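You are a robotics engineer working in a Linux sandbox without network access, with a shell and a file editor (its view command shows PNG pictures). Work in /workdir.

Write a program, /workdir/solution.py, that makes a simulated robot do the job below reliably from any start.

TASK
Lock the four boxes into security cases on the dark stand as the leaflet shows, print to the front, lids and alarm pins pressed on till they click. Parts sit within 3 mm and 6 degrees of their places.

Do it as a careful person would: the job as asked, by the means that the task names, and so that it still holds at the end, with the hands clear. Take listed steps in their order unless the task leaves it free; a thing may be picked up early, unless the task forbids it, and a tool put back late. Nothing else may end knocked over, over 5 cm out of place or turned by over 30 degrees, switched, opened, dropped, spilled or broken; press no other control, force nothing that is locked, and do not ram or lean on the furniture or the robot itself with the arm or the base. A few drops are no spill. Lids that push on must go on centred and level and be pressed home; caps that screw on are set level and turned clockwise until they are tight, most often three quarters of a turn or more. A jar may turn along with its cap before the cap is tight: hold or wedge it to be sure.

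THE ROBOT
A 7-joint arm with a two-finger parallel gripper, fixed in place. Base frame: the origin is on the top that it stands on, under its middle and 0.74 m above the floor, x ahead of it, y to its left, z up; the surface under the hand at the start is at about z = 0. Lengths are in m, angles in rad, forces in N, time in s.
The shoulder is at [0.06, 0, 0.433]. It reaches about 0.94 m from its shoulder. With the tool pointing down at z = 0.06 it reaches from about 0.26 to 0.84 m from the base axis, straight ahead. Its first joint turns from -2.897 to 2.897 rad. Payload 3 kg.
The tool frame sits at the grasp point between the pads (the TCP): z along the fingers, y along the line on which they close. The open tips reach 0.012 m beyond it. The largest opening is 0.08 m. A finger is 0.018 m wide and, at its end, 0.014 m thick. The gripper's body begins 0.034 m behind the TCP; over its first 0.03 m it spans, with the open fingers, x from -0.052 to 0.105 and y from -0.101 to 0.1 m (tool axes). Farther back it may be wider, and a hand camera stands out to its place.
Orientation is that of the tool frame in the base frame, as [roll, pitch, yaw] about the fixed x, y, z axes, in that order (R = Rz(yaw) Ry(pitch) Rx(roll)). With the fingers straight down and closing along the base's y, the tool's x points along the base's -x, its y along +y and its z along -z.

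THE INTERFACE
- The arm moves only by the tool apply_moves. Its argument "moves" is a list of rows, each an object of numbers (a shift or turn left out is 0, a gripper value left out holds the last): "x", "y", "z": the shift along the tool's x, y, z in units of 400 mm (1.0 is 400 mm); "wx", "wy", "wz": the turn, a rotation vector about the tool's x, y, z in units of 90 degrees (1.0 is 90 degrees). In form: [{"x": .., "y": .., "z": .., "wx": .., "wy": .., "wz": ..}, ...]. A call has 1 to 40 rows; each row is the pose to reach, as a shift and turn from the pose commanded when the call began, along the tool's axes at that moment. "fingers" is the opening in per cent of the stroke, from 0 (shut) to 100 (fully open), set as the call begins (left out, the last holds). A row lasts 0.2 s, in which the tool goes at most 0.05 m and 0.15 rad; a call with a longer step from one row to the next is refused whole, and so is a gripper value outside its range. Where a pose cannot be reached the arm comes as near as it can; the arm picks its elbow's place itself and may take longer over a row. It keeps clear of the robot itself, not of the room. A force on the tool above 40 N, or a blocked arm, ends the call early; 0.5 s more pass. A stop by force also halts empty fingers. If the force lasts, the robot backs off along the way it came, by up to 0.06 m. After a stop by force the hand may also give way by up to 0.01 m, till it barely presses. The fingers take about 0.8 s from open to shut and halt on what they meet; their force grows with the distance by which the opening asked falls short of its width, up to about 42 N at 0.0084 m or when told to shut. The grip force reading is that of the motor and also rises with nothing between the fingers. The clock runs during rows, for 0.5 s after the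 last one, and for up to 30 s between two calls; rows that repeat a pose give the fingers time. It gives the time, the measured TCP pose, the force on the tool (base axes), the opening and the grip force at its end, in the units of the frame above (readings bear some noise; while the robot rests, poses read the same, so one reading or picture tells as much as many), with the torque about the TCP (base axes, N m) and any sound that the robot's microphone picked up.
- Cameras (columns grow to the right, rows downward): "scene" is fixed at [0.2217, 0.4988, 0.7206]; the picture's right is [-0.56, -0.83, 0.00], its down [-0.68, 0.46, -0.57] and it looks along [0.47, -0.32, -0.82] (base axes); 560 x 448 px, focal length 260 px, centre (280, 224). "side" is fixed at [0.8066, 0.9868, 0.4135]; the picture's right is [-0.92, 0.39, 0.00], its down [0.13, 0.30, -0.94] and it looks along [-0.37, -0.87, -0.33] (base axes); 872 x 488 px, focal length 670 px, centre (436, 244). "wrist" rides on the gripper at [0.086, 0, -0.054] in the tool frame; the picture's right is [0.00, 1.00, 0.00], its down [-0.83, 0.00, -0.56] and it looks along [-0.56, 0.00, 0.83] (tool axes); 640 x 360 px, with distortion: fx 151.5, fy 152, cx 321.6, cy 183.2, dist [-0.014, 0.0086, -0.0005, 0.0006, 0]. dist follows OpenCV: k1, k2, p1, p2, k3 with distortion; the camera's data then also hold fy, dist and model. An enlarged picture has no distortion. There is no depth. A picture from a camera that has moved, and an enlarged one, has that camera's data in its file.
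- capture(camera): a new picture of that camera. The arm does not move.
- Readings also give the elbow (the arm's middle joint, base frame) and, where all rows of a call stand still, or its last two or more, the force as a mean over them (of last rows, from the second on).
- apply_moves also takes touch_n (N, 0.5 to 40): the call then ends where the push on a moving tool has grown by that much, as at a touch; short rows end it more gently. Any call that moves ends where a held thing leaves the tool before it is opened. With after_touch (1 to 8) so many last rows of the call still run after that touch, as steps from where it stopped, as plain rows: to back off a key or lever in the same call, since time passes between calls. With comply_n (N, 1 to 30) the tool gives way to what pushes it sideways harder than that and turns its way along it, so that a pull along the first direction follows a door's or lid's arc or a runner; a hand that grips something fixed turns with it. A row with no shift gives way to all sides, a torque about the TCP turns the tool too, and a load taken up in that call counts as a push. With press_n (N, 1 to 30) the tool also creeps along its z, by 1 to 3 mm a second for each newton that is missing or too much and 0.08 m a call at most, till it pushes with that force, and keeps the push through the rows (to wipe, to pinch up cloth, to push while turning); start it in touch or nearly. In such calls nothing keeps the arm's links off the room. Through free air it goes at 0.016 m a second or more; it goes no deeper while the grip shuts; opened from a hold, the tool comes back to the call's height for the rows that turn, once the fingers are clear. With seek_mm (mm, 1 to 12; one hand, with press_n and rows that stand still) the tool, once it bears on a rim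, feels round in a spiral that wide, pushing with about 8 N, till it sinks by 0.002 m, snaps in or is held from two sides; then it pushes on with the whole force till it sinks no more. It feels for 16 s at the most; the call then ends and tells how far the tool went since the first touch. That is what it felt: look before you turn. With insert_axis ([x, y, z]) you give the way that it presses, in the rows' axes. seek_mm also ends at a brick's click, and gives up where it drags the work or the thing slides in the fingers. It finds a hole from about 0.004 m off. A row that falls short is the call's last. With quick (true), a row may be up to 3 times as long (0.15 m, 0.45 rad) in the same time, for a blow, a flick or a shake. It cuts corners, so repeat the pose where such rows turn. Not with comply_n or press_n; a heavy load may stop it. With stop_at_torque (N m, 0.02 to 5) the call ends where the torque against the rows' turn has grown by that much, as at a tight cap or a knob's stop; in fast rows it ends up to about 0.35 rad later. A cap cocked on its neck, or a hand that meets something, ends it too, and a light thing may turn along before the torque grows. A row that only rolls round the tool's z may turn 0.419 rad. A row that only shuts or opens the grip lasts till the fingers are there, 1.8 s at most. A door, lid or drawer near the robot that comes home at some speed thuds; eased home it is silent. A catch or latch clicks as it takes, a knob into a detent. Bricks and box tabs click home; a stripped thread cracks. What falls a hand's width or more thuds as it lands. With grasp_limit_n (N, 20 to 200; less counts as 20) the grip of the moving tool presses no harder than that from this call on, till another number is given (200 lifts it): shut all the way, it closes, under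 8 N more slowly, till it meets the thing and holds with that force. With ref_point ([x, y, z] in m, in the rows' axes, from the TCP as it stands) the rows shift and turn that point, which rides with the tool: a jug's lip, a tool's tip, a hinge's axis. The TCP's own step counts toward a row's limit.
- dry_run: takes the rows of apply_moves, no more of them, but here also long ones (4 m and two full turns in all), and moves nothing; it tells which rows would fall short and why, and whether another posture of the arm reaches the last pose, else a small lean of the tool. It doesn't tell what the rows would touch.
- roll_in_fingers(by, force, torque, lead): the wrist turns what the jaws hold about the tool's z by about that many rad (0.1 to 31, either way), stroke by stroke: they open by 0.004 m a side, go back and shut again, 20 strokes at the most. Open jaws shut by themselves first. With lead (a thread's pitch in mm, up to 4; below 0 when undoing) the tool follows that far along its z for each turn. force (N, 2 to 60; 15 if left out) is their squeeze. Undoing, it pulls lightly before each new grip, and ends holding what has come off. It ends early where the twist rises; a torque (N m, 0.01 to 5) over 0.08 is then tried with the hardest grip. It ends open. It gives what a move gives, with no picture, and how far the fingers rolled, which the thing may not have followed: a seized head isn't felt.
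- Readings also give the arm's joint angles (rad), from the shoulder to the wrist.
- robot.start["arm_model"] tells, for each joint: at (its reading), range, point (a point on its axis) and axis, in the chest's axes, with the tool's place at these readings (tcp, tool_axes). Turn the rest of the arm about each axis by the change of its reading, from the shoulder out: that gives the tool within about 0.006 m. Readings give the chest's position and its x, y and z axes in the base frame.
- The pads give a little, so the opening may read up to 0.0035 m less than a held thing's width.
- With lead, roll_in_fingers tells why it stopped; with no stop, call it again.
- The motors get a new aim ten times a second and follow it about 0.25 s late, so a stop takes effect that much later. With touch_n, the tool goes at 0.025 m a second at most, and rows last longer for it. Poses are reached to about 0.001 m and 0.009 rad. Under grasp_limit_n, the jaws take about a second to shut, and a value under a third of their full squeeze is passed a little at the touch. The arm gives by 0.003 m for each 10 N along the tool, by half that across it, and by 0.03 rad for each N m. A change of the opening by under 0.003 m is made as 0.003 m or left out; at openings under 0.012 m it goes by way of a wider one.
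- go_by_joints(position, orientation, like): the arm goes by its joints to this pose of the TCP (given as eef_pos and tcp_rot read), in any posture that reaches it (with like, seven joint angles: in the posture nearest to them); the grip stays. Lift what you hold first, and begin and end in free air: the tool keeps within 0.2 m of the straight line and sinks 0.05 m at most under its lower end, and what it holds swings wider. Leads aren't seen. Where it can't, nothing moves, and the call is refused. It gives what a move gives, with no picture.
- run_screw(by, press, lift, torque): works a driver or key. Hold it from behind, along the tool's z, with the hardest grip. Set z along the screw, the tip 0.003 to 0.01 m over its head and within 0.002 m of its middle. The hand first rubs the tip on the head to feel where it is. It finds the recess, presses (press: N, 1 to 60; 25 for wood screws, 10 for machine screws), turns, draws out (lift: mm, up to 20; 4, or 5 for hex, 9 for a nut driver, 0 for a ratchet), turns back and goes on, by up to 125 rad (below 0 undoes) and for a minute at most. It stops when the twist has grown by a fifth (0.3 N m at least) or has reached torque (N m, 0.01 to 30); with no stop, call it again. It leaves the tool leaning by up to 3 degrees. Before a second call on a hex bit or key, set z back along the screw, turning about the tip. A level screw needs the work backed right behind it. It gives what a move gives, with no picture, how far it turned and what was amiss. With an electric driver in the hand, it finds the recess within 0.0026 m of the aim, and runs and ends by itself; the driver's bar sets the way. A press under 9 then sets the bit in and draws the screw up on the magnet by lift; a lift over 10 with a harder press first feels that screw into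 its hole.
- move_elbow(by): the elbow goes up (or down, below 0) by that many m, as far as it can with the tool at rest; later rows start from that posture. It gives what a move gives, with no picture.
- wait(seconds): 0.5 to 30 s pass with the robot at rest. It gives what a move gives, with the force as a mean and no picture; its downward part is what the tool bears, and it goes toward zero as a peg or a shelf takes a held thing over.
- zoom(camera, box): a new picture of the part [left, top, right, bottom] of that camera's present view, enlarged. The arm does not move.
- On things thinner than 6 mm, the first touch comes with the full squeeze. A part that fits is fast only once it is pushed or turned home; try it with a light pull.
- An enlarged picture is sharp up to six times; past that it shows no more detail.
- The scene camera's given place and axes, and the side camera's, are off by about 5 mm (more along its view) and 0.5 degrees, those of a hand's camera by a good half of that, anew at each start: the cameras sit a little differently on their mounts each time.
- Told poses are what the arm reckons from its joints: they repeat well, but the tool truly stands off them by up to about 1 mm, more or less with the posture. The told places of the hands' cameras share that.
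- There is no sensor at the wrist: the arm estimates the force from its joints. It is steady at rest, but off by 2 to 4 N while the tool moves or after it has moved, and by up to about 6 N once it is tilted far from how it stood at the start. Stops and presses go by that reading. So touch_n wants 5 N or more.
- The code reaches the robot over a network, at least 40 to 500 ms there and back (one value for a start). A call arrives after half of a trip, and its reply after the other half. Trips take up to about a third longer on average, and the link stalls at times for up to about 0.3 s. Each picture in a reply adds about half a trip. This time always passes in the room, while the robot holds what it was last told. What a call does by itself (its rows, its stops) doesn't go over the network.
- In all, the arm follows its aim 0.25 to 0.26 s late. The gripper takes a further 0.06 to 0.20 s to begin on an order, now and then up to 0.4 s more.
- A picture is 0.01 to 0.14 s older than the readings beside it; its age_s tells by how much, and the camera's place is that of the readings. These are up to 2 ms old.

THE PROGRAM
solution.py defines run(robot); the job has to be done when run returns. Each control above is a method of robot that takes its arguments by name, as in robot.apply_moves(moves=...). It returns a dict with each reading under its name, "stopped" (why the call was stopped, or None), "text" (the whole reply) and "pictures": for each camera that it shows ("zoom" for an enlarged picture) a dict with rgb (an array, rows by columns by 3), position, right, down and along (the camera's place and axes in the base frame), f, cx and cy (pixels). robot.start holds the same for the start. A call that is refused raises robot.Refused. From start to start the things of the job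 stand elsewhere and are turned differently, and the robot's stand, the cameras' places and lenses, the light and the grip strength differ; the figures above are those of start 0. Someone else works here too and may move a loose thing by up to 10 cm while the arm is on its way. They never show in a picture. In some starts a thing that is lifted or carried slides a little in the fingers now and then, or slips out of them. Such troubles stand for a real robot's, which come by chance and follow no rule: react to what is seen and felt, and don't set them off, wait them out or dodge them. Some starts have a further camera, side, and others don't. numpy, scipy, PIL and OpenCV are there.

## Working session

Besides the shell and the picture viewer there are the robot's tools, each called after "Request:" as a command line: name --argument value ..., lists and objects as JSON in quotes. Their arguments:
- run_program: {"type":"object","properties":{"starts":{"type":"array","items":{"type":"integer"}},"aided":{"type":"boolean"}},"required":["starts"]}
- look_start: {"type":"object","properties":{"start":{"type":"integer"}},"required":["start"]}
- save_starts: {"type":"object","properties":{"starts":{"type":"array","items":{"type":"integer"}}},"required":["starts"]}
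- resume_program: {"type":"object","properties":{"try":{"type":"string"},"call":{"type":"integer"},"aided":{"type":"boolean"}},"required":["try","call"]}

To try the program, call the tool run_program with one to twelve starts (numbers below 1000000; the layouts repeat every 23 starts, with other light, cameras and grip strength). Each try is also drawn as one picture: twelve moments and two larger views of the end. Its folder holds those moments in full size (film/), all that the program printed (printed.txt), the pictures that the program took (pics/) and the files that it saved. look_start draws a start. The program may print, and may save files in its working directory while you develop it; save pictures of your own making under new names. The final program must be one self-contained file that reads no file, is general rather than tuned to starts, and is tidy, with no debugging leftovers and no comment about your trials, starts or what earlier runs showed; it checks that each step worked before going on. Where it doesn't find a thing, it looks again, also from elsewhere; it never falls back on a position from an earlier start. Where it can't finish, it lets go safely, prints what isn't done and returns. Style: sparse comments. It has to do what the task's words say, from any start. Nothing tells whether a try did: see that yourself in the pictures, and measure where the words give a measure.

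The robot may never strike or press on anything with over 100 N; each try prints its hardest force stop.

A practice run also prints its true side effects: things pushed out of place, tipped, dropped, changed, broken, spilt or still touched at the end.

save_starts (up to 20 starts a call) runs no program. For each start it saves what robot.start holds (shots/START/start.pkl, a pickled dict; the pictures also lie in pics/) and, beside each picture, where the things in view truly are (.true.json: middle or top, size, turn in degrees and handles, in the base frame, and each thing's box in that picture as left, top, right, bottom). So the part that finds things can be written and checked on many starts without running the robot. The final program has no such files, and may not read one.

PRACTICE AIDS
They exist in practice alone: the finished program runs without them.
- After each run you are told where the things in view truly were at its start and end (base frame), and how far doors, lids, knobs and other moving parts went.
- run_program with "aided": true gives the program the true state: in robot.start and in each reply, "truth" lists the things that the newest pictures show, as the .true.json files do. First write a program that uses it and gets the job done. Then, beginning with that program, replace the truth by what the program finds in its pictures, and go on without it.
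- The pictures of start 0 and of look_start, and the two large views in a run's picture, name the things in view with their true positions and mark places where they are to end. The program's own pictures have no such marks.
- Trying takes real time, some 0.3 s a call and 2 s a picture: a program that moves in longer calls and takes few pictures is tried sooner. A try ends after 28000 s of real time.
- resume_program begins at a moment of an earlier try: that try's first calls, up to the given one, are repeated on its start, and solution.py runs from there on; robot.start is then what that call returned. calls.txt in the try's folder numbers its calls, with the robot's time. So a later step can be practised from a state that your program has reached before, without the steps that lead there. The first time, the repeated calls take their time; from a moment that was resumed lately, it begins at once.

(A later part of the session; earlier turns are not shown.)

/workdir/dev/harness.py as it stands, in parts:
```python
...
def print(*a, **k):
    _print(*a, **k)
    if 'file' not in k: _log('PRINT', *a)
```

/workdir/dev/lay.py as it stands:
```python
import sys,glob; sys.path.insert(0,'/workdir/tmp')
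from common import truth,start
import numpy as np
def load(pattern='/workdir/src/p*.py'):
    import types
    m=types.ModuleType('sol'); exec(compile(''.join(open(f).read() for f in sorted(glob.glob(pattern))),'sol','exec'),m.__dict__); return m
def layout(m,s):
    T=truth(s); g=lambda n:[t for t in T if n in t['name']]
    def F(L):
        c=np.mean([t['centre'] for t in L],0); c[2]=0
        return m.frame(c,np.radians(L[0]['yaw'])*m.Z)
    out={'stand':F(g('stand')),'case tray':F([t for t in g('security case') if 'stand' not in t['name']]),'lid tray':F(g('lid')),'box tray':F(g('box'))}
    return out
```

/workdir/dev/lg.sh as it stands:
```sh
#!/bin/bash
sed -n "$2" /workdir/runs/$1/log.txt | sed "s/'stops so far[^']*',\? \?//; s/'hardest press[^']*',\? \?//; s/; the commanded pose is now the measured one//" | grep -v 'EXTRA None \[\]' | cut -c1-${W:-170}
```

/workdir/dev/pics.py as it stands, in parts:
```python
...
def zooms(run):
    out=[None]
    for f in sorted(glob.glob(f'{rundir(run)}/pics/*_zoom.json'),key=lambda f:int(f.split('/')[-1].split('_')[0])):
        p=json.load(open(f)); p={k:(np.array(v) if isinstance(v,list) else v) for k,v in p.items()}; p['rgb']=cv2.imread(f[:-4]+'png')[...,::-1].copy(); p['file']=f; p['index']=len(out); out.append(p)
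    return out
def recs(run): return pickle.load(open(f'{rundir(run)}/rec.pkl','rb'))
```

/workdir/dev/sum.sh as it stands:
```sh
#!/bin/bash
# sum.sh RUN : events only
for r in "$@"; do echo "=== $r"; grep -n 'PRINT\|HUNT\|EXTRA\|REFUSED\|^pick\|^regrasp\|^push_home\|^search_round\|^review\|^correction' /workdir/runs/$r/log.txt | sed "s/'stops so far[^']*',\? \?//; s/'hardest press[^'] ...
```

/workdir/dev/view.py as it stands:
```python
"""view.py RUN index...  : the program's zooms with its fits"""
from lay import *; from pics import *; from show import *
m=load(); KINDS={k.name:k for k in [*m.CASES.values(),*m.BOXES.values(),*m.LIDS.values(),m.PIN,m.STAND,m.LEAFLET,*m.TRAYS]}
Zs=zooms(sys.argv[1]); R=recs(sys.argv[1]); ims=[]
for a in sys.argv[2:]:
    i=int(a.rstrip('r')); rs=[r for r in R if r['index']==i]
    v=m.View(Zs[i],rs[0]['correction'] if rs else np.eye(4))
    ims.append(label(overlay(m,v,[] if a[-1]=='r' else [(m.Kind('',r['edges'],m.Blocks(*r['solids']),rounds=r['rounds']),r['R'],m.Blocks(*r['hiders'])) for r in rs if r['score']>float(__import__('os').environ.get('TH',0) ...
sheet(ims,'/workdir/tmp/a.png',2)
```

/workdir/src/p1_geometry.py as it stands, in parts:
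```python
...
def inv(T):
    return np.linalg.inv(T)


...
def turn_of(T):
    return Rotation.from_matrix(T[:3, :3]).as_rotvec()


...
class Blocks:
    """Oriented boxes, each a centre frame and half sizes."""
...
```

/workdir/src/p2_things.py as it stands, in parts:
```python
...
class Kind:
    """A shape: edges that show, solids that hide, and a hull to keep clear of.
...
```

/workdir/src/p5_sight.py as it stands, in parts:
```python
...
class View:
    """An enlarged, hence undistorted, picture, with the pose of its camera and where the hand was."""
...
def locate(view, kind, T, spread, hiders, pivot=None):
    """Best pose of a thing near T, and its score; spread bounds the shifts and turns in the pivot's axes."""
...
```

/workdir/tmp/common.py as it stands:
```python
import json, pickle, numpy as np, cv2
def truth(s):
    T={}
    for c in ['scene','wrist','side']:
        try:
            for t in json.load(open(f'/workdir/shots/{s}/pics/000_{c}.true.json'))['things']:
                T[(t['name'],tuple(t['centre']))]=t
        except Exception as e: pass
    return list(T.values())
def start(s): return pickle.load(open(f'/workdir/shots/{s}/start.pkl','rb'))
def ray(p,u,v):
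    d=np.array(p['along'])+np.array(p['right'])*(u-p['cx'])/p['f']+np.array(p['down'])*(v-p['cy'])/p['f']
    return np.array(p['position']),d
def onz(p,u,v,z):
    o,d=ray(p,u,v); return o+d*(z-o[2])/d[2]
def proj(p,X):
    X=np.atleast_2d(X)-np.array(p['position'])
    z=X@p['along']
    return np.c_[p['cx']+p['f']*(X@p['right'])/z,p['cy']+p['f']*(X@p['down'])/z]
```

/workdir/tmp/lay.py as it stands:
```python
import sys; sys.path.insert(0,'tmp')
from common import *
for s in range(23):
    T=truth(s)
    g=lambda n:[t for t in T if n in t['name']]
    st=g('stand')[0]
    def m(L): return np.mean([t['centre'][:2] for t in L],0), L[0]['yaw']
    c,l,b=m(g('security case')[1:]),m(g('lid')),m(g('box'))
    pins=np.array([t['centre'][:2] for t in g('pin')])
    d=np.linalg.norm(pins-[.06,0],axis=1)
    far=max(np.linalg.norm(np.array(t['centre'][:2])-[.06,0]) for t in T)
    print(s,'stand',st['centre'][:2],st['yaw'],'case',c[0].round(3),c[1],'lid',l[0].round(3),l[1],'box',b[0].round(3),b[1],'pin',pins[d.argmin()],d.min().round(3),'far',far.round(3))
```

Request:
run_program --starts '[23,25,26,27,30,38,40,43]'

```text
start 23: the program ran to its end; ended at 575 s after 284 calls; force stops 0; side effects: none; picture: runs/015_start23/film.png
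truly, at the start (base frame, m): security case stand middle [0.472, 0.194, 0.013], turned -148.0 degrees; tall security case middle [0.784, 0.374, 0.055], turned -135.0 degrees; face serum box middle [0.403, -0.057, 0.049], turned -135.0 degrees; tall security case middle [0.696, 0.286, 0.055], turned -135.0 degrees; face serum box middle [0.332, -0.127, 0.049], turned -135.0 degrees; wide security case middle [0.728, 0.43, 0.039], turned -135.0 degrees; whitening strips box middle [0.346, 0.0, 0.033], turned -135.0 degrees; wide security case middle [0.639, 0.342, 0.039], turned -135.0 degrees; whitening strips box middle [0.276, -0.071, 0.033], turned -135.0 degrees; short case lid middle [0.692, 0.077, 0.016], turned -138.0 degrees; alarm pin middle [0.212, -0.042, 0.03], turned -135.0 degrees; short case lid middle [0.6, -0.007, 0.016], turned -138.0 degrees; alarm pin middle [0.247, -0.007, 0.03], turned -135.0 degrees; long case lid middle [0.638, 0.136, 0.016], turned -138.0 degrees; alarm pin middle [0.283, 0.028, 0.03], turned -135.0 degrees; long case lid middle [0.546, 0.052, 0.016], turned -138.0 degrees
truly, at the end (base frame, m): security case stand middle [0.472, 0.194, 0.013], turned -148.0 degrees; tall security case middle [0.543, 0.192, 0.059], turned -148.0 degrees; face serum box middle [0.449, 0.131, 0.057], turned -148.0 degrees; tall security case middle [0.439, 0.125, 0.059], turned -148.0 degrees; face serum box middle [0.552, 0.197, 0.057], turned -148.0 degrees; wide security case middle [0.502, 0.26, 0.043], turned -148.0 degrees; whitening strips box middle [0.406, 0.2, 0.041], turned -148.0 degrees; wide security case middle [0.396, 0.193, 0.043], turned -148.0 degrees; whitening strips box middle [0.512, 0.267, 0.041], turned -148.0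 degrees; short case lid middle [0.439, 0.125, 0.114], turned -148.0 degrees; alarm pin middle [0.417, 0.112, 0.117], turned -108.0 degrees; short case lid middle [0.543, 0.192, 0.114], turned -148.0 degrees; alarm pin middle [0.521, 0.178, 0.117], turned -128.0 degrees; long case lid middle [0.396, 0.193, 0.082], turned -148.0 degrees; alarm pin middle [0.467, 0.238, 0.084], turned -48.0 degrees; long case lid middle [0.502, 0.26, 0.082], turned -148.0 degrees
All four boxes are locked in their cases.

start 25: the program ran to its end; ended at 647 s after 305 calls; force stops 0; side effects: none; picture: runs/015_start25/film.png
truly, at the start (base frame, m): security case stand middle [0.406, -0.212, 0.013], turned -170.0 degrees; tall security case middle [0.773, -0.277, 0.055], turned -174.0 degrees; face serum box middle [0.195, -0.325, 0.049], turned -180.0 degrees; tall security case middle [0.648, -0.29, 0.055], turned -174.0 degrees; face serum box middle [0.095, -0.325, 0.049], turned -180.0 degrees; wide security case middle [0.764, -0.198, 0.039], turned -174.0 degrees; whitening strips box middle [0.195, -0.245, 0.033], turned -180.0 degrees; wide security case middle [0.64, -0.21, 0.039], turned -174.0 degrees; whitening strips box middle [0.095, -0.245, 0.033], turned -180.0 degrees; short case lid middle [0.472, -0.435, 0.016], turned -180.0 degrees; alarm pin middle [0.07, -0.18, 0.03], turned 180.0 degrees; short case lid middle [0.347, -0.436, 0.016], turned -180.0 degrees; alarm pin middle [0.12, -0.18, 0.03], turned -180.0 degrees; long case lid middle [0.472, -0.355, 0.016], turned -180.0 degrees; alarm pin middle [0.17, -0.18, 0.03], turned -180.0 degrees; long case lid middle [0.347, -0.356, 0.016], turned -180.0 degrees
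truly, at the end (base frame, m): security case stand middle [0.406, -0.212, 0.013], turned -170.0 degrees; tall security case middle [0.472, -0.241, 0.059], turned -170.0 degrees; face serum box middle [0.483, -0.238, 0.057], turned -170.0 degrees; tall security case middle [0.349, -0.264, 0.059], turned -169.0 degrees; face serum box middle [0.36, -0.262, 0.057], turned -170.0 degrees; wide security case middle [0.458, -0.163, 0.043], turned -170.0 degrees; whitening strips box middle [0.345, -0.183, 0.041], turned -170.0 degrees; wide security case middle [0.334, -0.185, 0.043], turned -170.0 degrees; whitening strips box middle [0.47, -0.161, 0.041], turned -170.0 degrees; short case lid middle [0.349, -0.263, 0.114], turned -170.0 degrees; alarm pin middle [0.448, -0.245, 0.117], turned -130.0 degrees; short case lid middle [0.472, -0.241, 0.114], turned -170.0 degrees; alarm pin middle [0.324, -0.268, 0.117], turned -169.0 degrees; long case lid middle [0.334, -0.185, 0.082], turned -169.0 degrees; alarm pin middle [0.294, -0.192, 0.084], turned -89.0 degrees; long case lid middle [0.458, -0.163, 0.082], turned -170.0 degrees
All four boxes are locked in their cases.

start 26: the program ran to its end; ended at 521 s after 299 calls; force stops 0; side effects: none; picture: runs/015_start26/film.png
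truly, at the start (base frame, m): security case stand middle [0.493, 0.169, 0.013], turned -133.0 degrees; tall security case middle [0.778, 0.385, 0.055], turned -128.0 degrees; face serum box middle [0.412, -0.054, 0.049], turned -133.0 degrees; tall security case middle [0.702, 0.285, 0.055], turned -128.0 degrees; face serum box middle [0.344, -0.127, 0.049], turned -133.0 degrees; wide security case middle [0.714, 0.433, 0.039], turned -128.0 degrees; whitening strips box middle [0.354, 0.0, 0.033], turned -133.0 degrees; wide security case middle [0.638, 0.334, 0.039], turned -128.0 degrees; whitening strips box middle [0.286, -0.073, 0.033], turned -133.0 degrees; short case lid middle [0.689, 0.059, 0.016], turned -135.0 degrees; alarm pin middle [0.221, -0.047, 0.03], turned -133.0 degrees; short case lid middle [0.6, -0.029, 0.016], turned -135.0 degrees; alarm pin middle [0.255, -0.01, 0.03], turned -133.0 degrees; long case lid middle [0.632, 0.116, 0.016], turned -135.0 degrees; alarm pin middle [0.289, 0.026, 0.03], turned -133.0 degrees; long case lid middle [0.544, 0.027, 0.016], turned -135.0 degrees
truly, at the end (base frame, m): security case stand middle [0.493, 0.169, 0.013], turned -133.0 degrees; tall security case middle [0.563, 0.185, 0.059], turned -132.0 degrees; face serum box middle [0.486, 0.101, 0.057], turned -133.0 degrees; tall security case middle [0.478, 0.092, 0.059], turned -133.0 degrees; face serum box middle [0.57, 0.193, 0.057], turned -132.0 degrees; wide security case middle [0.505, 0.24, 0.043], turned -133.0 degrees; whitening strips box middle [0.427, 0.157, 0.041], turned -133.0 degrees; wide security case middle [0.419, 0.148, 0.043], turned -133.0 degrees; whitening strips box middle [0.513, 0.248, 0.041], turned -133.0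 degrees; short case lid middle [0.478, 0.092, 0.114], turned -133.0 degrees; alarm pin middle [0.546, 0.167, 0.117], turned -112.0 degrees; short case lid middle [0.563, 0.185, 0.114], turned -132.0 degrees; alarm pin middle [0.461, 0.074, 0.117], turned -132.0 degrees; long case lid middle [0.505, 0.24, 0.082], turned -133.0 degrees; alarm pin middle [0.477, 0.21, 0.084], turned -53.0 degrees; long case lid middle [0.419, 0.148, 0.082], turned -134.0 degrees
All four boxes are locked in their cases.

start 27: the program ran to its end; ended at 521 s after 292 calls; force stops 0; side effects: none; picture: runs/015_start27/film.png
truly, at the start (base frame, m): security case stand middle [0.185, 0.459, 0.013], turned -94.0 degrees; tall security case middle [0.29, 0.819, 0.055], turned -90.0 degrees; face serum box middle [0.325, 0.245, 0.049], turned -90.0 degrees; tall security case middle [0.29, 0.694, 0.055], turned -90.0 degrees; face serum box middle [0.325, 0.145, 0.049], turned -90.0 degrees; wide security case middle [0.21, 0.819, 0.039], turned -90.0 degrees; whitening strips box middle [0.245, 0.245, 0.033], turned -90.0 degrees; wide security case middle [0.21, 0.694, 0.039], turned -90.0 degrees; whitening strips box middle [0.245, 0.145, 0.033], turned -90.0 degrees; short case lid middle [0.43, 0.534, 0.016], turned -98.0 degrees; alarm pin middle [0.18, 0.12, 0.03], turned -90.0 degrees; short case lid middle [0.412, 0.411, 0.016], turned -98.0 degrees; alarm pin middle [0.18, 0.17, 0.03], turned -90.0 degrees; long case lid middle [0.351, 0.546, 0.016], turned -98.0 degrees; alarm pin middle [0.18, 0.22, 0.03], turned -90.0 degrees; long case lid middle [0.333, 0.422, 0.016], turned -98.0 degrees
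truly, at the end (base frame, m): security case stand middle [0.185, 0.459, 0.013], turned -94.0 degrees; tall security case middle [0.229, 0.515, 0.059], turned -94.0 degrees; face serum box middle [0.221, 0.403, 0.057], turned -94.0 degrees; tall security case middle [0.22, 0.391, 0.059], turned -94.0 degrees; face serum box middle [0.232, 0.524, 0.057], turned -94.0 degrees; wide security case middle [0.149, 0.52, 0.043], turned -94.0 degrees; whitening strips box middle [0.141, 0.407, 0.041], turned -94.0 degrees; wide security case middle [0.14, 0.396, 0.043], turned -94.0 degrees; whitening strips box middle [0.149, 0.532, 0.041], turned -94.0 degrees; short case lid middle [0.221, 0.391, 0.114], turned -93.0 degrees; alarm pin middle [0.219, 0.366, 0.117], turned -54.0 degrees; short case lid middle [0.229, 0.515, 0.114], turned -94.0 degrees; alarm pin middle [0.228, 0.49, 0.117], turned -54.0 degrees; long case lid middle [0.141, 0.396, 0.082], turned -94.0 degrees; alarm pin middle [0.147, 0.479, 0.084], turned 6.0 degrees; long case lid middle [0.15, 0.52, 0.082], turned -94.0 degrees
All four boxes are locked in their cases.

start 30: the program ran to its end; ended at 556 s after 303 calls; force stops 0; side effects: none; picture: runs/015_start30/film.png
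truly, at the start (base frame, m): security case stand middle [0.231, 0.478, 0.013], turned -86.0 degrees; tall security case middle [0.293, 0.815, 0.055], turned -95.0 degrees; face serum box middle [0.325, 0.255, 0.049], turned -87.0 degrees; tall security case middle [0.282, 0.691, 0.055], turned -95.0 degrees; face serum box middle [0.33, 0.155, 0.049], turned -87.0 degrees; wide security case middle [0.214, 0.822, 0.039], turned -95.0 degrees; whitening strips box middle [0.245, 0.251, 0.033], turned -87.0 degrees; wide security case middle [0.203, 0.698, 0.039], turned -95.0 degrees; whitening strips box middle [0.25, 0.151, 0.033], turned -87.0 degrees; short case lid middle [0.445, 0.529, 0.016], turned -90.0 degrees; alarm pin middle [0.186, 0.123, 0.03], turned -87.0 degrees; short case lid middle [0.445, 0.404, 0.016], turned -90.0 degrees; alarm pin middle [0.184, 0.173, 0.03], turned -87.0 degrees; long case lid middle [0.365, 0.529, 0.016], turned -90.0 degrees; alarm pin middle [0.181, 0.223, 0.03], turned -87.0 degrees; long case lid middle [0.365, 0.404, 0.016], turned -90.0 degrees
truly, at the end (base frame, m): security case stand middle [0.231, 0.478, 0.013], turned -86.0 degrees; tall security case middle [0.267, 0.54, 0.059], turned -86.0 degrees; face serum box middle [0.275, 0.427, 0.057], turned -86.0 degrees; tall security case middle [0.276, 0.415, 0.059], turned -86.0 degrees; face serum box middle [0.267, 0.55, 0.057], turned -86.0 degrees; wide security case middle [0.187, 0.534, 0.043], turned -87.0 degrees; whitening strips box middle [0.195, 0.42, 0.041], turned -86.0 degrees; wide security case middle [0.196, 0.409, 0.043], turned -86.0 degrees; whitening strips box middle [0.185, 0.545, 0.041], turned -87.0 degrees; short case lid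 middle [0.267, 0.54, 0.114], turned -86.0 degrees; alarm pin middle [0.277, 0.39, 0.117], turned -66.0 degrees; short case lid middle [0.276, 0.415, 0.114], turned -86.0 degrees; alarm pin middle [0.269, 0.515, 0.117], turned -27.0 degrees; long case lid middle [0.196, 0.409, 0.082], turned -86.0 degrees; alarm pin middle [0.189, 0.493, 0.084], turned 14.0 degrees; long case lid middle [0.187, 0.534, 0.082], turned -87.0 degrees
All four boxes are locked in their cases.

start 38: the program ran to its end; ended at 600 s after 319 calls; force stops 0; side effects: none; picture: runs/015_start38/film.png
truly, at the start (base frame, m): security case stand middle [0.359, -0.228, 0.013], turned -178.0 degrees; tall security case middle [0.716, -0.302, 0.055], turned -178.0 degrees; face serum box middle [0.145, -0.325, 0.049], turned -180.0 degrees; tall security case middle [0.591, -0.306, 0.055], turned -178.0 degrees; face serum box middle [0.045, -0.325, 0.049], turned -180.0 degrees; wide security case middle [0.713, -0.222, 0.039], turned -178.0 degrees; whitening strips box middle [0.145, -0.245, 0.033], turned -180.0 degrees; wide security case middle [0.588, -0.226, 0.039], turned -178.0 degrees; whitening strips box middle [0.045, -0.245, 0.033], turned -180.0 degrees; short case lid middle [0.441, -0.442, 0.016], turned 178.0 degrees; alarm pin middle [0.02, -0.18, 0.03], turned 180.0 degrees; short case lid middle [0.316, -0.438, 0.016], turned 178.0 degrees; alarm pin middle [0.07, -0.18, 0.03], turned -180.0 degrees; long case lid middle [0.443, -0.362, 0.016], turned 178.0 degrees; alarm pin middle [0.12, -0.18, 0.03], turned -180.0 degrees; long case lid middle [0.318, -0.358, 0.016], turned 178.0 degrees
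truly, at the end (base frame, m): security case stand middle [0.359, -0.228, 0.013], turned -178.0 degrees; tall security case middle [0.294, -0.271, 0.059], turned -178.0 degrees; face serum box middle [0.306, -0.27, 0.057], turned -177.0 degrees; tall security case middle [0.42, -0.267, 0.059], turned -178.0 degrees; face serum box middle [0.431, -0.265, 0.057], turned -178.0 degrees; wide security case middle [0.417, -0.185, 0.043], turned -178.0 degrees; whitening strips box middle [0.304, -0.189, 0.041], turned -178.0 degrees; wide security case middle [0.292, -0.19, 0.043], turned -178.0 degrees; whitening strips box middle [0.429, -0.185, 0.041], turned -176.0 degrees; short case lid middle [0.294, -0.271, 0.114], turned -178.0 degrees; alarm pin middle [0.02, -0.18, 0.03], turned -180.0 degrees; short case lid middle [0.42, -0.267, 0.114], turned -178.0 degrees; alarm pin middle [0.395, -0.267, 0.117], turned -139.0 degrees; long case lid middle [0.417, -0.185, 0.082], turned -178.0 degrees; alarm pin middle [0.269, -0.271, 0.116], turned -178.0 degrees; long case lid middle [0.318, -0.358, 0.016], turned 178.0 degrees
the part slipped out of the fingers
no grip on the wide lid
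no grip on the wide lid
no grip on the wide lid
no grip on the wide lid
Not in place: 1 x wide lid, 1 x pin.

start 40: the program ran to its end; ended at 679 s after 369 calls; force stops 11, the hardest at 56 N; side effects: none; picture: runs/015_start40/film.png
truly, at the start (base frame, m): security case stand middle [0.207, 0.476, 0.013], turned -88.0 degrees; tall security case middle [0.288, 0.819, 0.055], turned -86.0 degrees; face serum box middle [0.325, 0.245, 0.049], turned -90.0 degrees; tall security case middle [0.297, 0.694, 0.055], turned -86.0 degrees; face serum box middle [0.325, 0.145, 0.049], turned -90.0 degrees; wide security case middle [0.208, 0.813, 0.039], turned -86.0 degrees; whitening strips box middle [0.245, 0.245, 0.033], turned -90.0 degrees; wide security case middle [0.217, 0.688, 0.039], turned -86.0 degrees; whitening strips box middle [0.245, 0.145, 0.033], turned -90.0 degrees; short case lid middle [0.414, 0.512, 0.016], turned -87.0 degrees; alarm pin middle [0.18, 0.12, 0.03], turned -90.0 degrees; short case lid middle [0.42, 0.387, 0.016], turned -87.0 degrees; alarm pin middle [0.18, 0.17, 0.03], turned -90.0 degrees; long case lid middle [0.334, 0.508, 0.016], turned -87.0 degrees; alarm pin middle [0.18, 0.22, 0.03], turned -90.0 degrees; long case lid middle [0.341, 0.383, 0.016], turned -87.0 degrees
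truly, at the end (base frame, m): security case stand middle [0.207, 0.476, 0.013], turned -88.0 degrees; tall security case middle [0.245, 0.536, 0.059], turned -87.0 degrees; face serum box middle [0.247, 0.424, 0.057], turned -88.0 degrees; tall security case middle [0.249, 0.412, 0.059], turned -88.0 degrees; face serum box middle [0.244, 0.547, 0.057], turned -87.0 degrees; wide security case middle [0.239, 0.187, 0.064], turned -158.0 degrees; whitening strips box middle [0.17, 0.427, 0.05], turned -89.0 degrees; wide security case middle [0.17, 0.417, 0.05], turned -89.0 degrees; whitening strips box middle [0.25, 0.19, 0.058], turned -158.0 degrees; short case lid middle [0.249, 0.412, 0.114], turned -88.0 degrees; alarm pin middle [0.25, 0.387, 0.117], turned -67.0 degrees; short case lid middle [0.245, 0.536, 0.114], turned -87.0 degrees; alarm pin middle [0.247, 0.511, 0.117], turned -27.0 degrees; long case lid middle [0.17, 0.407, 0.087], turned -89.0 degrees; alarm pin middle [0.213, 0.177, 0.115], turned -91.0 degrees; long case lid middle [0.249, 0.191, 0.101], turned -159.0 degrees
the part slipped out of the fingers
the wide lid is not where it was
the arm fell short of its aim
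the arm fell short of its aim
the arm fell short of its aim
the arm fell short of its aim
the arm fell short of its aim
the arm fell short of its aim
the arm fell short of its aim
the arm fell short of its aim
the arm fell short of its aim
the arm fell short of its aim
the arm fell short of its aim
Not in place: 2 x pin.

start 43: the program ran to its end; ended at 794 s after 352 calls; force stops 0; side effects: none; picture: runs/015_start43/film.png
truly, at the start (base frame, m): security case stand middle [0.365, -0.186, 0.013], turned -174.0 degrees; tall security case middle [0.719, -0.29, 0.055], turned 180.0 degrees; face serum box middle [0.154, -0.331, 0.049], turned -178.0 degrees; tall security case middle [0.594, -0.29, 0.055], turned 180.0 degrees; face serum box middle [0.054, -0.335, 0.049], turned -178.0 degrees; wide security case middle [0.719, -0.21, 0.039], turned 180.0 degrees; whitening strips box middle [0.152, -0.251, 0.033], turned -178.0 degrees; wide security case middle [0.594, -0.21, 0.039], turned 180.0 degrees; whitening strips box middle [0.052, -0.255, 0.033], turned -178.0 degrees; short case lid middle [0.432, -0.426, 0.016], turned 176.0 degrees; alarm pin middle [0.024, -0.191, 0.03], turned -178.0 degrees; short case lid middle [0.308, -0.416, 0.016], turned 176.0 degrees; alarm pin middle [0.074, -0.189, 0.03], turned -178.0 degrees; long case lid middle [0.439, -0.346, 0.016], turned 176.0 degrees; alarm pin middle [0.124, -0.187, 0.03], turned -178.0 degrees; long case lid middle [0.314, -0.336, 0.016], turned 176.0 degrees
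truly, at the end (base frame, m): security case stand middle [0.365, -0.186, 0.013], turned -174.0 degrees; tall security case middle [0.428, -0.219, 0.059], turned -174.0 degrees; face serum box middle [0.313, -0.233, 0.057], turned -174.0 degrees; tall security case middle [0.303, -0.233, 0.059], turned -174.0 degrees; face serum box middle [0.44, -0.219, 0.057], turned -175.0 degrees; wide security case middle [0.419, -0.14, 0.043], turned -175.0 degrees; whitening strips box middle [0.306, -0.154, 0.041], turned -174.0 degrees; wide security case middle [0.296, -0.154, 0.043], turned -174.0 degrees; whitening strips box middle [0.429, -0.139, 0.041], turned -174.0 degrees; short case lid middle [0.428, -0.219, 0.114], turned -175.0 degrees; alarm pin middle [0.278, -0.235, 0.117], turned -135.0 degrees; short case lid middle [0.303, -0.233, 0.114], turned -174.0 degrees; alarm pin middle [0.403, -0.222, 0.117], turned -134.0 degrees; long case lid middle [0.296, -0.154, 0.082], turned -174.0 degrees; alarm pin middle [0.255, -0.158, 0.084], turned -54.0 degrees; long case lid middle [0.419, -0.14, 0.082], turned -175.0 degrees
the part slipped out of the fingers
the pin is not seen in the fingers
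All four boxes are locked in their cases.
```

```bash
cd /workdir; N=90 W=130 dev/sum.sh 015_start40 | tail -n +14 | head -60
```

```text
252:  HUNT [33, 34, 35] tall box 0.74 at [321. 245.  47.] up [0.01 0.07 1.  ] ceil 0.045 cpu 16
255:  HUNT [36, 37] tall box 0.87 at [324. 245.  47.] up [ 0.  0. -1.] ceil 0.016 cpu 8
259:review 
283:pick tall box cost 0.08
312:pick wide box cost 0.21
342:pick wide box cost 1.45
374:pick wide lid cost 0.19
395:pick wide lid cost 0.05
417:pick tall lid cost 0.66
439:pick tall lid cost 0.66
461:pick pin cost 0.79
484:pick pin cost 0.73
506:pick pin cost 0.34
521:  #306 EXTRA stopped in row 6: the force on the tool changed by as much as was asked; the commanded pose now lies on the row's
529:  #311 EXTRA stopped in row 5: the force on the tool changed by as much as was asked; the commanded pose now lies on the row's
537:  #316 EXTRA stopped in row 5: the force on the tool changed by as much as was asked; the commanded pose now lies on the row's
542:PRINT the wide lid is not where it was
550:  #323 EXTRA stopped in row 3: the force on the tool passed its limit at 40 N (the readings are from after the stop); the comm
552:PRINT the arm fell short of its aim
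561:  #329 EXTRA stopped in row 4: the force on the tool passed its limit at 56 N (the readings are from after the stop); the comm
563:PRINT the arm fell short of its aim
569:  #333 EXTRA stopped in row 3: the force on the tool passed its limit at 40 N (the readings are from after the stop); the comm
571:PRINT the arm fell short of its aim
577:  #337 EXTRA stopped in row 3: the force on the tool passed its limit at 40 N (the readings are from after the stop); the comm
579:PRINT the arm fell short of its aim
585:  #341 EXTRA stopped in row 3: the force on the tool passed its limit at 40 N (the readings are from after the stop); the comm
587:PRINT the arm fell short of its aim
593:  #345 EXTRA stopped in row 3: the force on the tool passed its limit at 40 N (the readings are from after the stop); the comm
595:PRINT the arm fell short of its aim
601:  #349 EXTRA stopped in row 3: the force on the tool passed its limit at 40 N (the readings are from after the stop); the comm
603:PRINT the arm fell short of its aim
609:  #353 EXTRA stopped in row 3: the force on the tool passed its limit at 40 N (the readings are from after the stop); the comm
611:PRINT the arm fell short of its aim
617:  #357 EXTRA stopped in row 3: the force on the tool passed its limit at 40 N (the readings are from after the stop); the comm
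619:PRINT the arm fell short of its aim
625:  #361 EXTRA stopped in row 3: the force on the tool passed its limit at 40 N (the readings are from after the stop); the comm
627:PRINT the arm fell short of its aim
633:  #365 EXTRA stopped in row 3: the force on the tool passed its limit at 40 N (the readings are from after the stop); the comm
635:PRINT the arm fell short of its aim
638:  #367 EXTRA stopped in row 2: the force on the tool changed by as much as was asked; the commanded pose now lies on the row's
642:PRINT Not in place: 2 x pin.
643:correction [-0.8  0.6  5.1 -3.6 -2.5  2.7]
```

View /workdir/runs/015_start40/film.png

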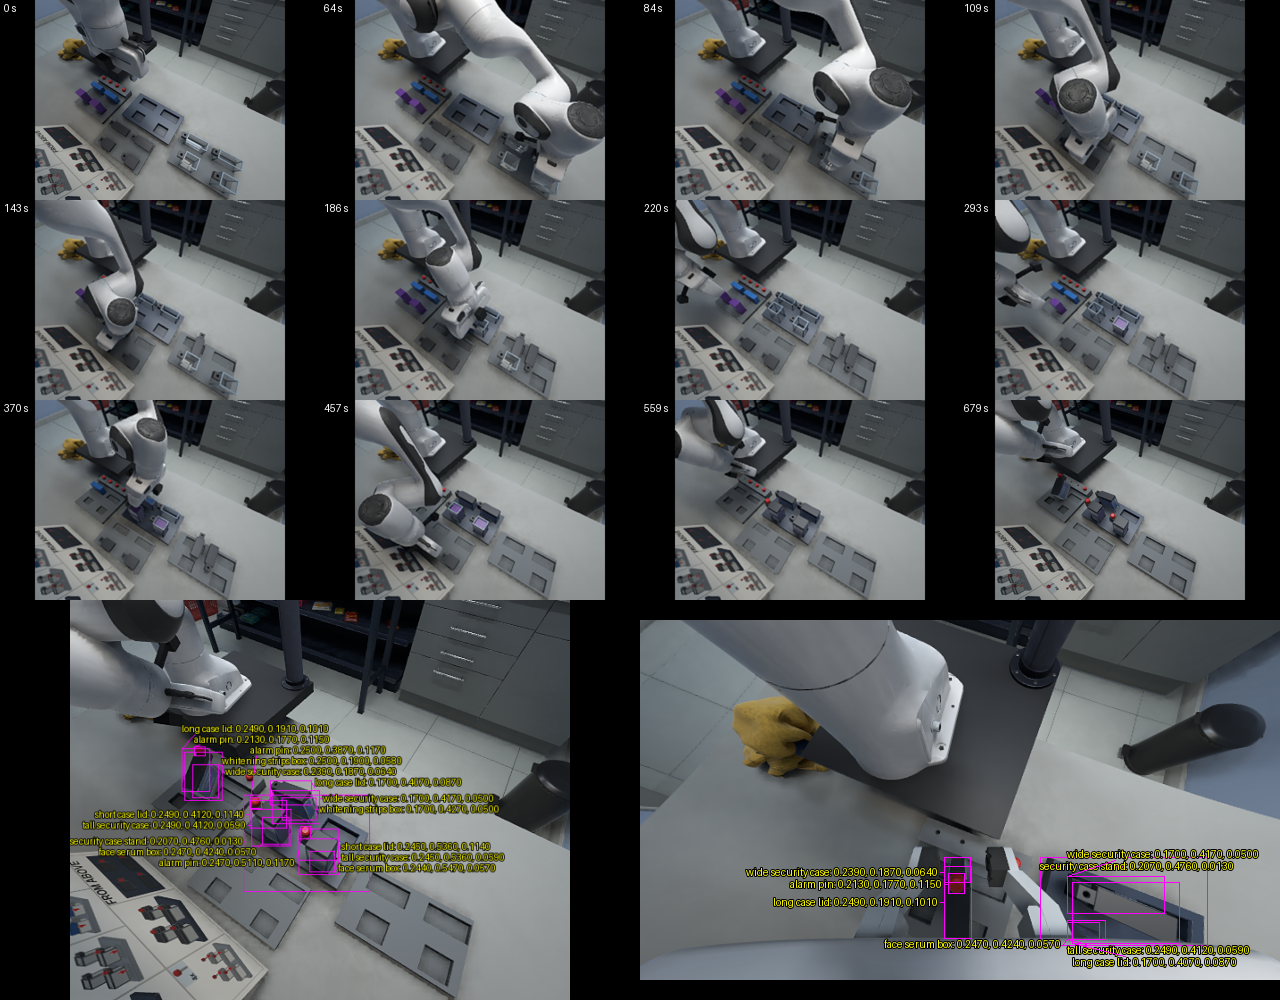

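```bash
cd /workdir; W=135 dev/lg.sh 015_start40 '472,483p;506,553p' | grep -v 'EXTRA stopped'
```

```text
  see[66] pin 0.91 [-1.4  0.2  0.5  0.1  4.2  0.1] f573 [251.2 386.4 172.2] -67.8
  see[66] stand 0.65 [-0.2 -0.5 -0.3  0.  -0.3  3.8] f573 [207.7 476.2  -1.9] -88.0
  see[66] tall lid 0.78 [-0.5 -0.8 -0.4 -0.  -0.  10.8] f573 [248.4 422.8 107.6] -86.9
  #270 t541 n2 z175.1   [-0.2 -0.3 -0.1  3.3  0.8 -0.2] F [-0.  1. -0.] w17.6
  #271 t543 n5 z167.1   [-0.1  0.2  0.5  3.3  0.7 -2.2] F [-0.  1. -0.] w17.6 8
  #272 t545 n6 z141.6   [-0.1  0.1  0.6  3.3  0.7 -2.2] F [-1.  2. -0.] w17.6 16
  #273 EXTRA None ['heard: snap']
  #273 t546 n3 z134.6   [ 0.2 -0.3  6.   0.   4.6  0.5] F [-3. -4. 17.] w17.6
  #274 t547 n2 z139.6   [-0.1 -0.3  1.1  0.6  3.7 -1.5] F [-2.  1.  2.] w17.6
  #275 t548 n1 z139.6 o31  [-0.2 -0.3  1.1  1.6  2.1 -1.5] F [-1.  2. -2.] w30.6
  #276 t550 n3 z179.6   [-0.2 -0.2  0.2  2.7  0.4 -1.5] F [-1.  2. -1.] w30.6
== advance after call 277
pick pin cost 0.34 tcp [-0. -0. 17.] x [ 0.44 -0.76  0.47]
  #295 t587 swing [180. 221. 169.] [0.7 0.  0.2 2.9 0.3 0.7 0.2] dq 0.01 w30.6
  #296 t589 n4 z113.7 o31  [-0.3  0.5  0.3 -1.4 -0.4  2.8] F [ 1.  1. -0.] w30.6
  see[71] pin 0.77 [ 2.  -1.5 -0.2  0.   0.  -0. ] f602 [179.4 218.8  36.7] -89.9
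  #298 t590 n3 z73.6 o31  [-0.6  0.1  0.2 -2.4  1.3  2.8] F [-0.  2.  0.] w30.6
  #299 t592 n5 z53.6   [ 0.   0.3  0.  -1.4 -0.4  1.8] F [-1.  2. -1.] w30.6 9
  #300 t593 n1 z53.6 o0  [ 0.   0.4  0.  -1.4 -0.4  1.8] F [-1.  2. -1.] w17.6
put 
  #301 t595 n7 z176.6   [-0.5 -0.3 -0.1 -1.4 -0.4  3.8] F [-1.  0. -0.] w17.6
  #302 t598 swing [167. 491. 160.] [ 1.6  0.5 -0.1  2.1 -0.4  0.9 -0.5] dq 0.04 w17.6
  see[72] pin 0.39 [-3.1 -0.3  0.5  2.7 84.7  1.3] f519 [166.6 491.9 141. ] 11.9
  see[72] stand 0.69 [-0.4  0.  -0.3 -0.2 -0.1 -5.5] f519 [208.5 475.3  -0.8] -88.3
  see[72] wide lid 0.73 [-0.4 -0.  -0.1 -0.2 -0.3 -4.5] f519 [166.2 543.7  77.1] -88.5
  #304 t600 n3 z145.1   [-0.1  0.   0.5  1.4  2.9 -0.8] F [-0.  3. -2.] w17.6
  #305 t602 n4 z137.1   [-0.4 -0.3 -0.4  1.4  2.9 -0.8] F [ 0.  2. -2.] w17.6 8
  #306 t604 n6 z111.6  FAIL [ 0.6 -0.2  7.9 -0.3  0.2 -2.5] F [ 0.  3. -3.] w17.6 16
  #307 t605 n3 z161.1   [-0.9 -0.4  0.7 -0.6  3.6 -1.6] F [ 1.  2. -5.] w17.6
  see[73] pin 0.46 [  2.1  -0.1   0.3  -0.4 -67.9  -0. ] f505 [167.2 490.8 144. ] 11.4
  see[73] stand 0.45 [-0.8  0.  -0.4 -0.5 -0.5 -7.8] f505 [208.5 476.1  -1.3] -88.7
  see[73] wide lid 0.29 [ -0.3  -1.5   0.1  -0.1  -0.1 -26.3] f505 [165.2 545.1  76.7] -90.4
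  #309 t608 n2 z144.0   [-0.8  0.7  1.1 -0.4  1.9  4.1] F [ 0.  1. -4.] w17.6
  #310 t610 n5 z136.0   [-1.  -0.2  0.4 -0.4  1.9  4.1] F [ 0.  1. -2.] w17.6 8
  #311 t611 n6 z110.5  FAIL [-0.7  0.5 16.1  1.1  3.2  3.1] F [-0.  1. -3.] w17.6 16
  #312 t612 n3 z160.0   [-0.3 -0.8 -0.4 -5.5 -1.4 -2.4] F [-1.  2. -3.] w17.6
  see[74] pin 0.49 [  1.    0.2  -1.5  -0.4 101.9  -0.3] f519 [167.7 491.5 143.6] 11.0
  see[74] stand 0.41 [ 1.  -0.2  0.8 -0.1  0.7  7.3] f519 [208.3 475.1  -0.5] -88.3
  see[74] wide lid 0.16 [-0.7  1.7  0.   0.1 -0.  25.2] f519 [167.7 544.3  77.5] -87.1
  #314 t615 n3 z143.0   [-0.2 -0.5 -0.3  4.2 -4.  -0.3] F [-0.  1. -3.] w17.6
  #315 t617 n5 z135.0   [-0.1 -0.5  0.1 -0.1 -5.3 -0. ] F [-1.  2. -4.] w17.6 8
  #316 t619 n6 z109.5  FAIL [ 0.8 -0.2 15.3  1.4 -4.   1. ] F [-0.  2. -2.] w17.6 16
  #317 t620 n3 z159.0   [-1.1 -0.6 -0.6 -3.6  1.8  1. ] F [-1.  2. -2.] w17.6
  see[75] pin 0.42 [ 0.3 -0.1 -0.5 -3.9 -5.6 -1.4] f496 [167.4 489.7 142.9] 11.6
  see[75] stand 0.30 [-0.8  0.3 -0.2 -0.5 -0.5 -4.9] f496 [208.6 475.9  -0.7] -88.6
PRINT the wide lid is not where it was
  #319 t622 n1 z159.0   [-0.9 -0.5 -0.4 -3.6  1.8  1. ] F [-1.  2. -2.] w17.6
== advance after call 319
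put 
  #320 t625 swing [179. 219. 164.] [ 1.   0.  -0.   2.9  0.2  0.6  0.1] dq 0.02 w17.6
  #321 t626 n4 z109.0   [-0.  -0.2  0.2  1.2 -3.8 -3.9] F [-1.  0. -3.] w17.6
  see[76] pin 0.50 [   1.1   -0.1    2.7    0.8 -149.1    0.3] f485 [179.9 219.7  91.8] -81.1
  see[76] box tray 0.47 [-0.3 -2.8 -0.7  0.4 -0.1 17.6] f485 [281.9 195.2  -0.7] -88.9
  #323 t628 n3 z89.0  FAIL [  1.2   0.6  12.3  51.4 -54.1  -2.3] F [-1.  1.  2.] w17.6
PRINT the arm fell short of its aim
  #324 t629 n1 z101.3   [ 0.1  0.1 -0.5 -2.7  0.4  0.9] F [-1.  2.  2.] w17.6
```

```bash
cd /workdir/dev; python3 view.py 015_start40 72 72r 73r 75r
```

```text
(no output)
```

View /workdir/tmp/a.png

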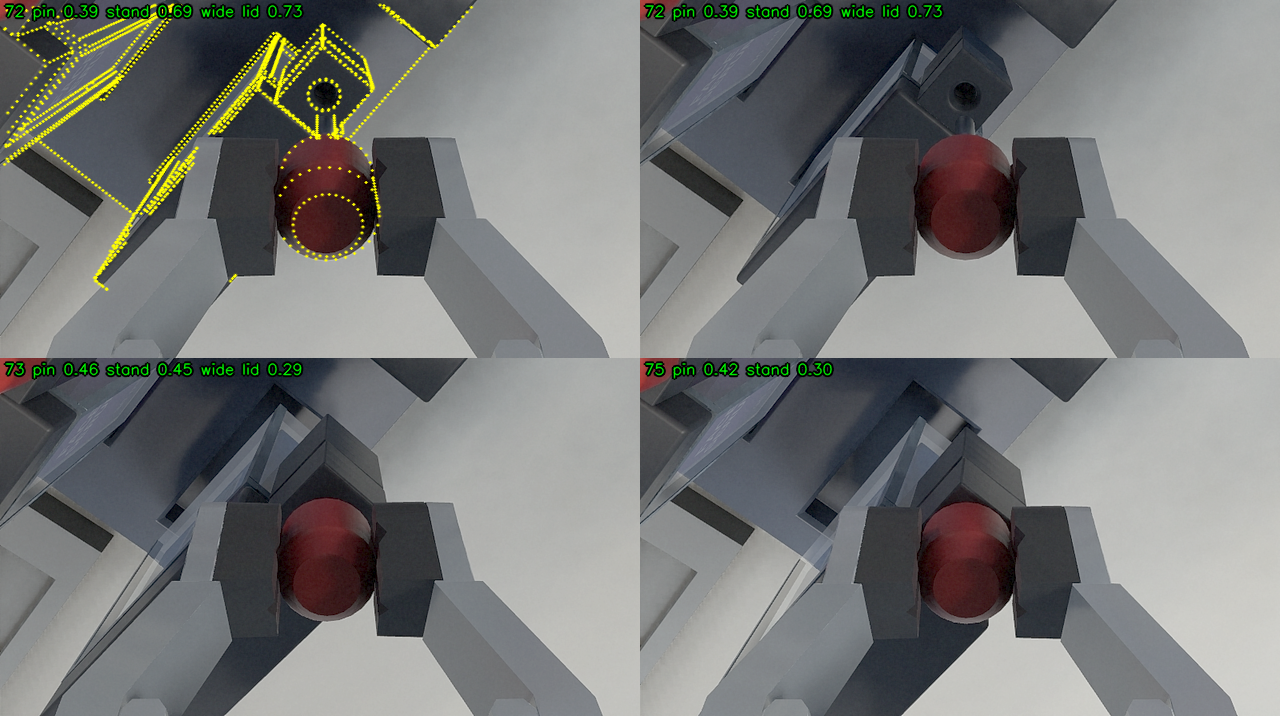

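```bash
cd /workdir/dev; cat > t14.py <<'E'
from lay import *; from pics import *
m=load(); np.set_printoptions(precision=1,suppress=True,linewidth=200)
FIRM=(.002,.0006,.002,.004,.004,.004); n=0
for run in sys.argv[1:]:
    Zs=zooms(run); out=[]
    for r in recs(run):
        if r.get('spread') is None or tuple(r['spread'])!=m.HELD or 'box' in r['kind']: continue
        v=m.View(Zs[r['index']],r['correction']); kind=m.Kind('',r['edges'],m.Blocks(*r['solids']),rounds=r['rounds']); P=r['pivot']; h=m.Blocks(*r['hiders'])
        d=lambda R:(D:=m.inv(P)@R@m.inv(r['T'])@P,np.r_[D[[0,2],3]*1e3,m.turn_of(D)[1]*1e3])[1]
        a,b=[m.locate(v,kind,r['T'],s,h,P) for s in (FIRM,m.HELD)]; n+=1
        if abs(d(b[0])[2])>25 or b[1]>a[1]+.06 or np.abs(d(a[0])-d(b[0]))[:2].max()>1.5:
            print(run[4:],r['index'],r['kind'],'firm',d(a[0]),f'{a[1]:.2f}','wide',d(b[0]),f'{b[1]:.2f} {b[1]-a[1]:+.2f}',flush=True)
print(n)
E
python3 t14.py 012_start{9,10,12,13,14,16} 008_start{1,2,3,7,9,13} 009_start{5,6,8,10} $(cd ../runs; ls -d 015*)
```

```text
start9 100 wide lid firm [-0.8  0.1  0.3] 0.72 wide [ -1.4   2.5 -42.3] 0.74 +0.02
start9 103 tall lid firm [-0.2  1.  -0.3] 0.70 wide [  1.3  -0.2 -46. ] 0.75 +0.05
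start10 23 tall case firm [ 0.4  2.1 -0. ] 0.48 wide [ 0.6  5.7 13. ] 0.72 +0.24
start10 53 pin firm [-0.2  0.6  0.1] 0.82 wide [ -0.8   1.  -33.2] 0.85 +0.03
start12 38 wide lid firm [-1.   0.7  0.1] 0.64 wide [  0.3   0.6 -27.6] 0.69 +0.04
start12 44 tall lid firm [0.  1.  0.1] 0.66 wide [  0.3   1.2 -31.5] 0.67 +0.01
start12 56 pin firm [0.2 1.2 0.1] 0.82 wide [ 2.4 -0.3 -1.7] 0.58 -0.24
start13 59 wide lid firm [-1.   1.9  0.8] 0.24 wide [  1.1   6.5 -93.8] 0.68 +0.44
start13 62 wide lid firm [ 0.9  1.3 -0.1] 0.31 wide [  1.    3.7 -62.1] 0.67 +0.36
start16 58 tall lid firm [ 0.8 -1.4 -0.1] 0.63 wide [  1.2  -1.4 -26.6] 0.64 +0.01
start16 73 pin firm [-0.4  0.9 -0.2] 0.60 wide [-2.7  2.  44.1] 0.59 -0.01
start25 12 wide case firm [-1.2  1.  -0.6] 0.50 wide [ -0.2   0.8 -51.1] 0.57 +0.07
start25 15 wide case firm [-0.4  2.5 -0.6] 0.55 wide [  0.1   6.  -53. ] 0.80 +0.25
start25 24 tall case firm [-0.2  2.2 -0.6] 0.46 wide [  0.3   7.3 -26.5] 0.78 +0.32
start25 45 wide lid firm [ 1.   1.1 -0.1] 0.21 wide [ -0.5   7.1 -17.6] 0.61 +0.40
start25 54 pin firm [-1.   2.1  0. ] 0.70 wide [-2.6  3.1 14.2] 0.73 +0.03
start26 44 wide lid firm [ 1.8  1.4 -0.5] 0.42 wide [  0.5   3.6 -43.1] 0.69 +0.27
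start26 62 pin firm [-0.5 -0.3 -0.1] 0.61 wide [-2.9  0.9 24.2] 0.57 -0.04
start27 56 pin firm [-0.4  0.9  0. ] 0.77 wide [-3.   2.2 25.7] 0.61 -0.15
start30 20 wide lid firm [ 1.2  2.6 -0.3] 0.46 wide [ 0.4  5.5 25.7] 0.67 +0.22
start30 53 tall lid firm [1.7 2.1 0.4] 0.26 wide [-2.   6.1  2.7] 0.64 +0.37
start30 62 pin firm [-0.2 -0.  -0.1] 0.64 wide [-2.1 -0.  89.7] 0.39 -0.25
start38 89 pin firm [-0.2  0.7 -0. ] 0.65 wide [-3.2  2.9 22.4] 0.70 +0.05
start40 21 wide lid firm [-0.5  0.4 -0.1] 0.80 wide [ -1.    1.4 -50.1] 0.80 +0.01
start40 72 pin firm [-0.5 -0.1 -0. ] 0.53 wide [-3.1  0.5 84.7] 0.39 -0.13
start40 73 pin firm [ 0.2  0.8 -0.1] 0.46 wide [  2.1   0.3 -67.9] 0.46 -0.01
start40 74 pin firm [ 0.1 -0.4 -0.1] 0.48 wide [  1.   -1.5 101.9] 0.49 +0.01
start40 76 pin firm [1. 2. 0.] 0.33 wide [   1.1    2.7 -149.1] 0.50 +0.17
start40 77 pin firm [0.1 0.  0. ] 0.48 wide [  -0.3    1.2 -257.6] 0.75 +0.27
start43 64 pin firm [-1.7  1.1  0.1] 0.90 wide [-3.9  2.6 14.8] 0.92 +0.02
start43 67 pin firm [-0.2  0.2  0. ] 0.49 wide [ 8.6 -6.1 -9.6] 0.40 -0.09
185
```

```bash
cd /workdir; N=90 W=130 dev/sum.sh 015_start38 015_start43 | grep -v 'EXTRA stopped in row [0-9]: the force on the tool changed' | awk '/===/||/PRINT|HUNT|wide lid|regrasp|push|search/'
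```

```text
=== 015_start38
129:pick wide lid cost 0.12 ASIDE up [0. 0. 1.] at [ 670. -228.   23.]
138:PRINT the part slipped out of the fingers
142:search_round wide lid [ 328. -358.    0.]
155:  HUNT [20, 21, 22] wide lid 0.59 at [ 330. -357.   17.] up [ 0.02  0.06 -1.  ] ceil 0.045 cpu 31
158:  HUNT [23, 24] wide lid 0.80 at [ 329. -357.   17.] up [0.   0.03 1.  ] ceil 0.023 cpu 15
358:regrasp wide lid direct inf
359:PRINT no grip on the wide lid
384:regrasp wide lid direct inf
385:PRINT no grip on the wide lid
411:regrasp wide lid direct inf
412:PRINT no grip on the wide lid
439:regrasp wide lid direct inf
440:PRINT no grip on the wide lid
467:pick wide lid cost 0.29
605:PRINT Not in place: 1 x wide lid, 1 x pin.
=== 015_start43
114:pick wide lid cost 0.11 ASIDE up [0. 0. 1.] at [ 676. -214.   23.]
295:pick wide lid cost 0.42
318:pick wide lid cost 0.03
329:PRINT the part slipped out of the fingers
333:search_round wide lid [ 493. -163.    0.]
346:  HUNT [41, 42, 43] wide lid 0.62 at [ 507. -146.   37.] up [0.83 0.01 0.56] ceil 0.045 cpu 33
349:  HUNT [44, 45] wide lid 0.80 at [ 507. -146.   36.] up [ 0.83 -0.    0.56] ceil 0.015 cpu 15
380:pick wide lid cost 0.41
476:PRINT the pin is not seen in the fingers
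584:PRINT All four boxes are locked in their cases.
```

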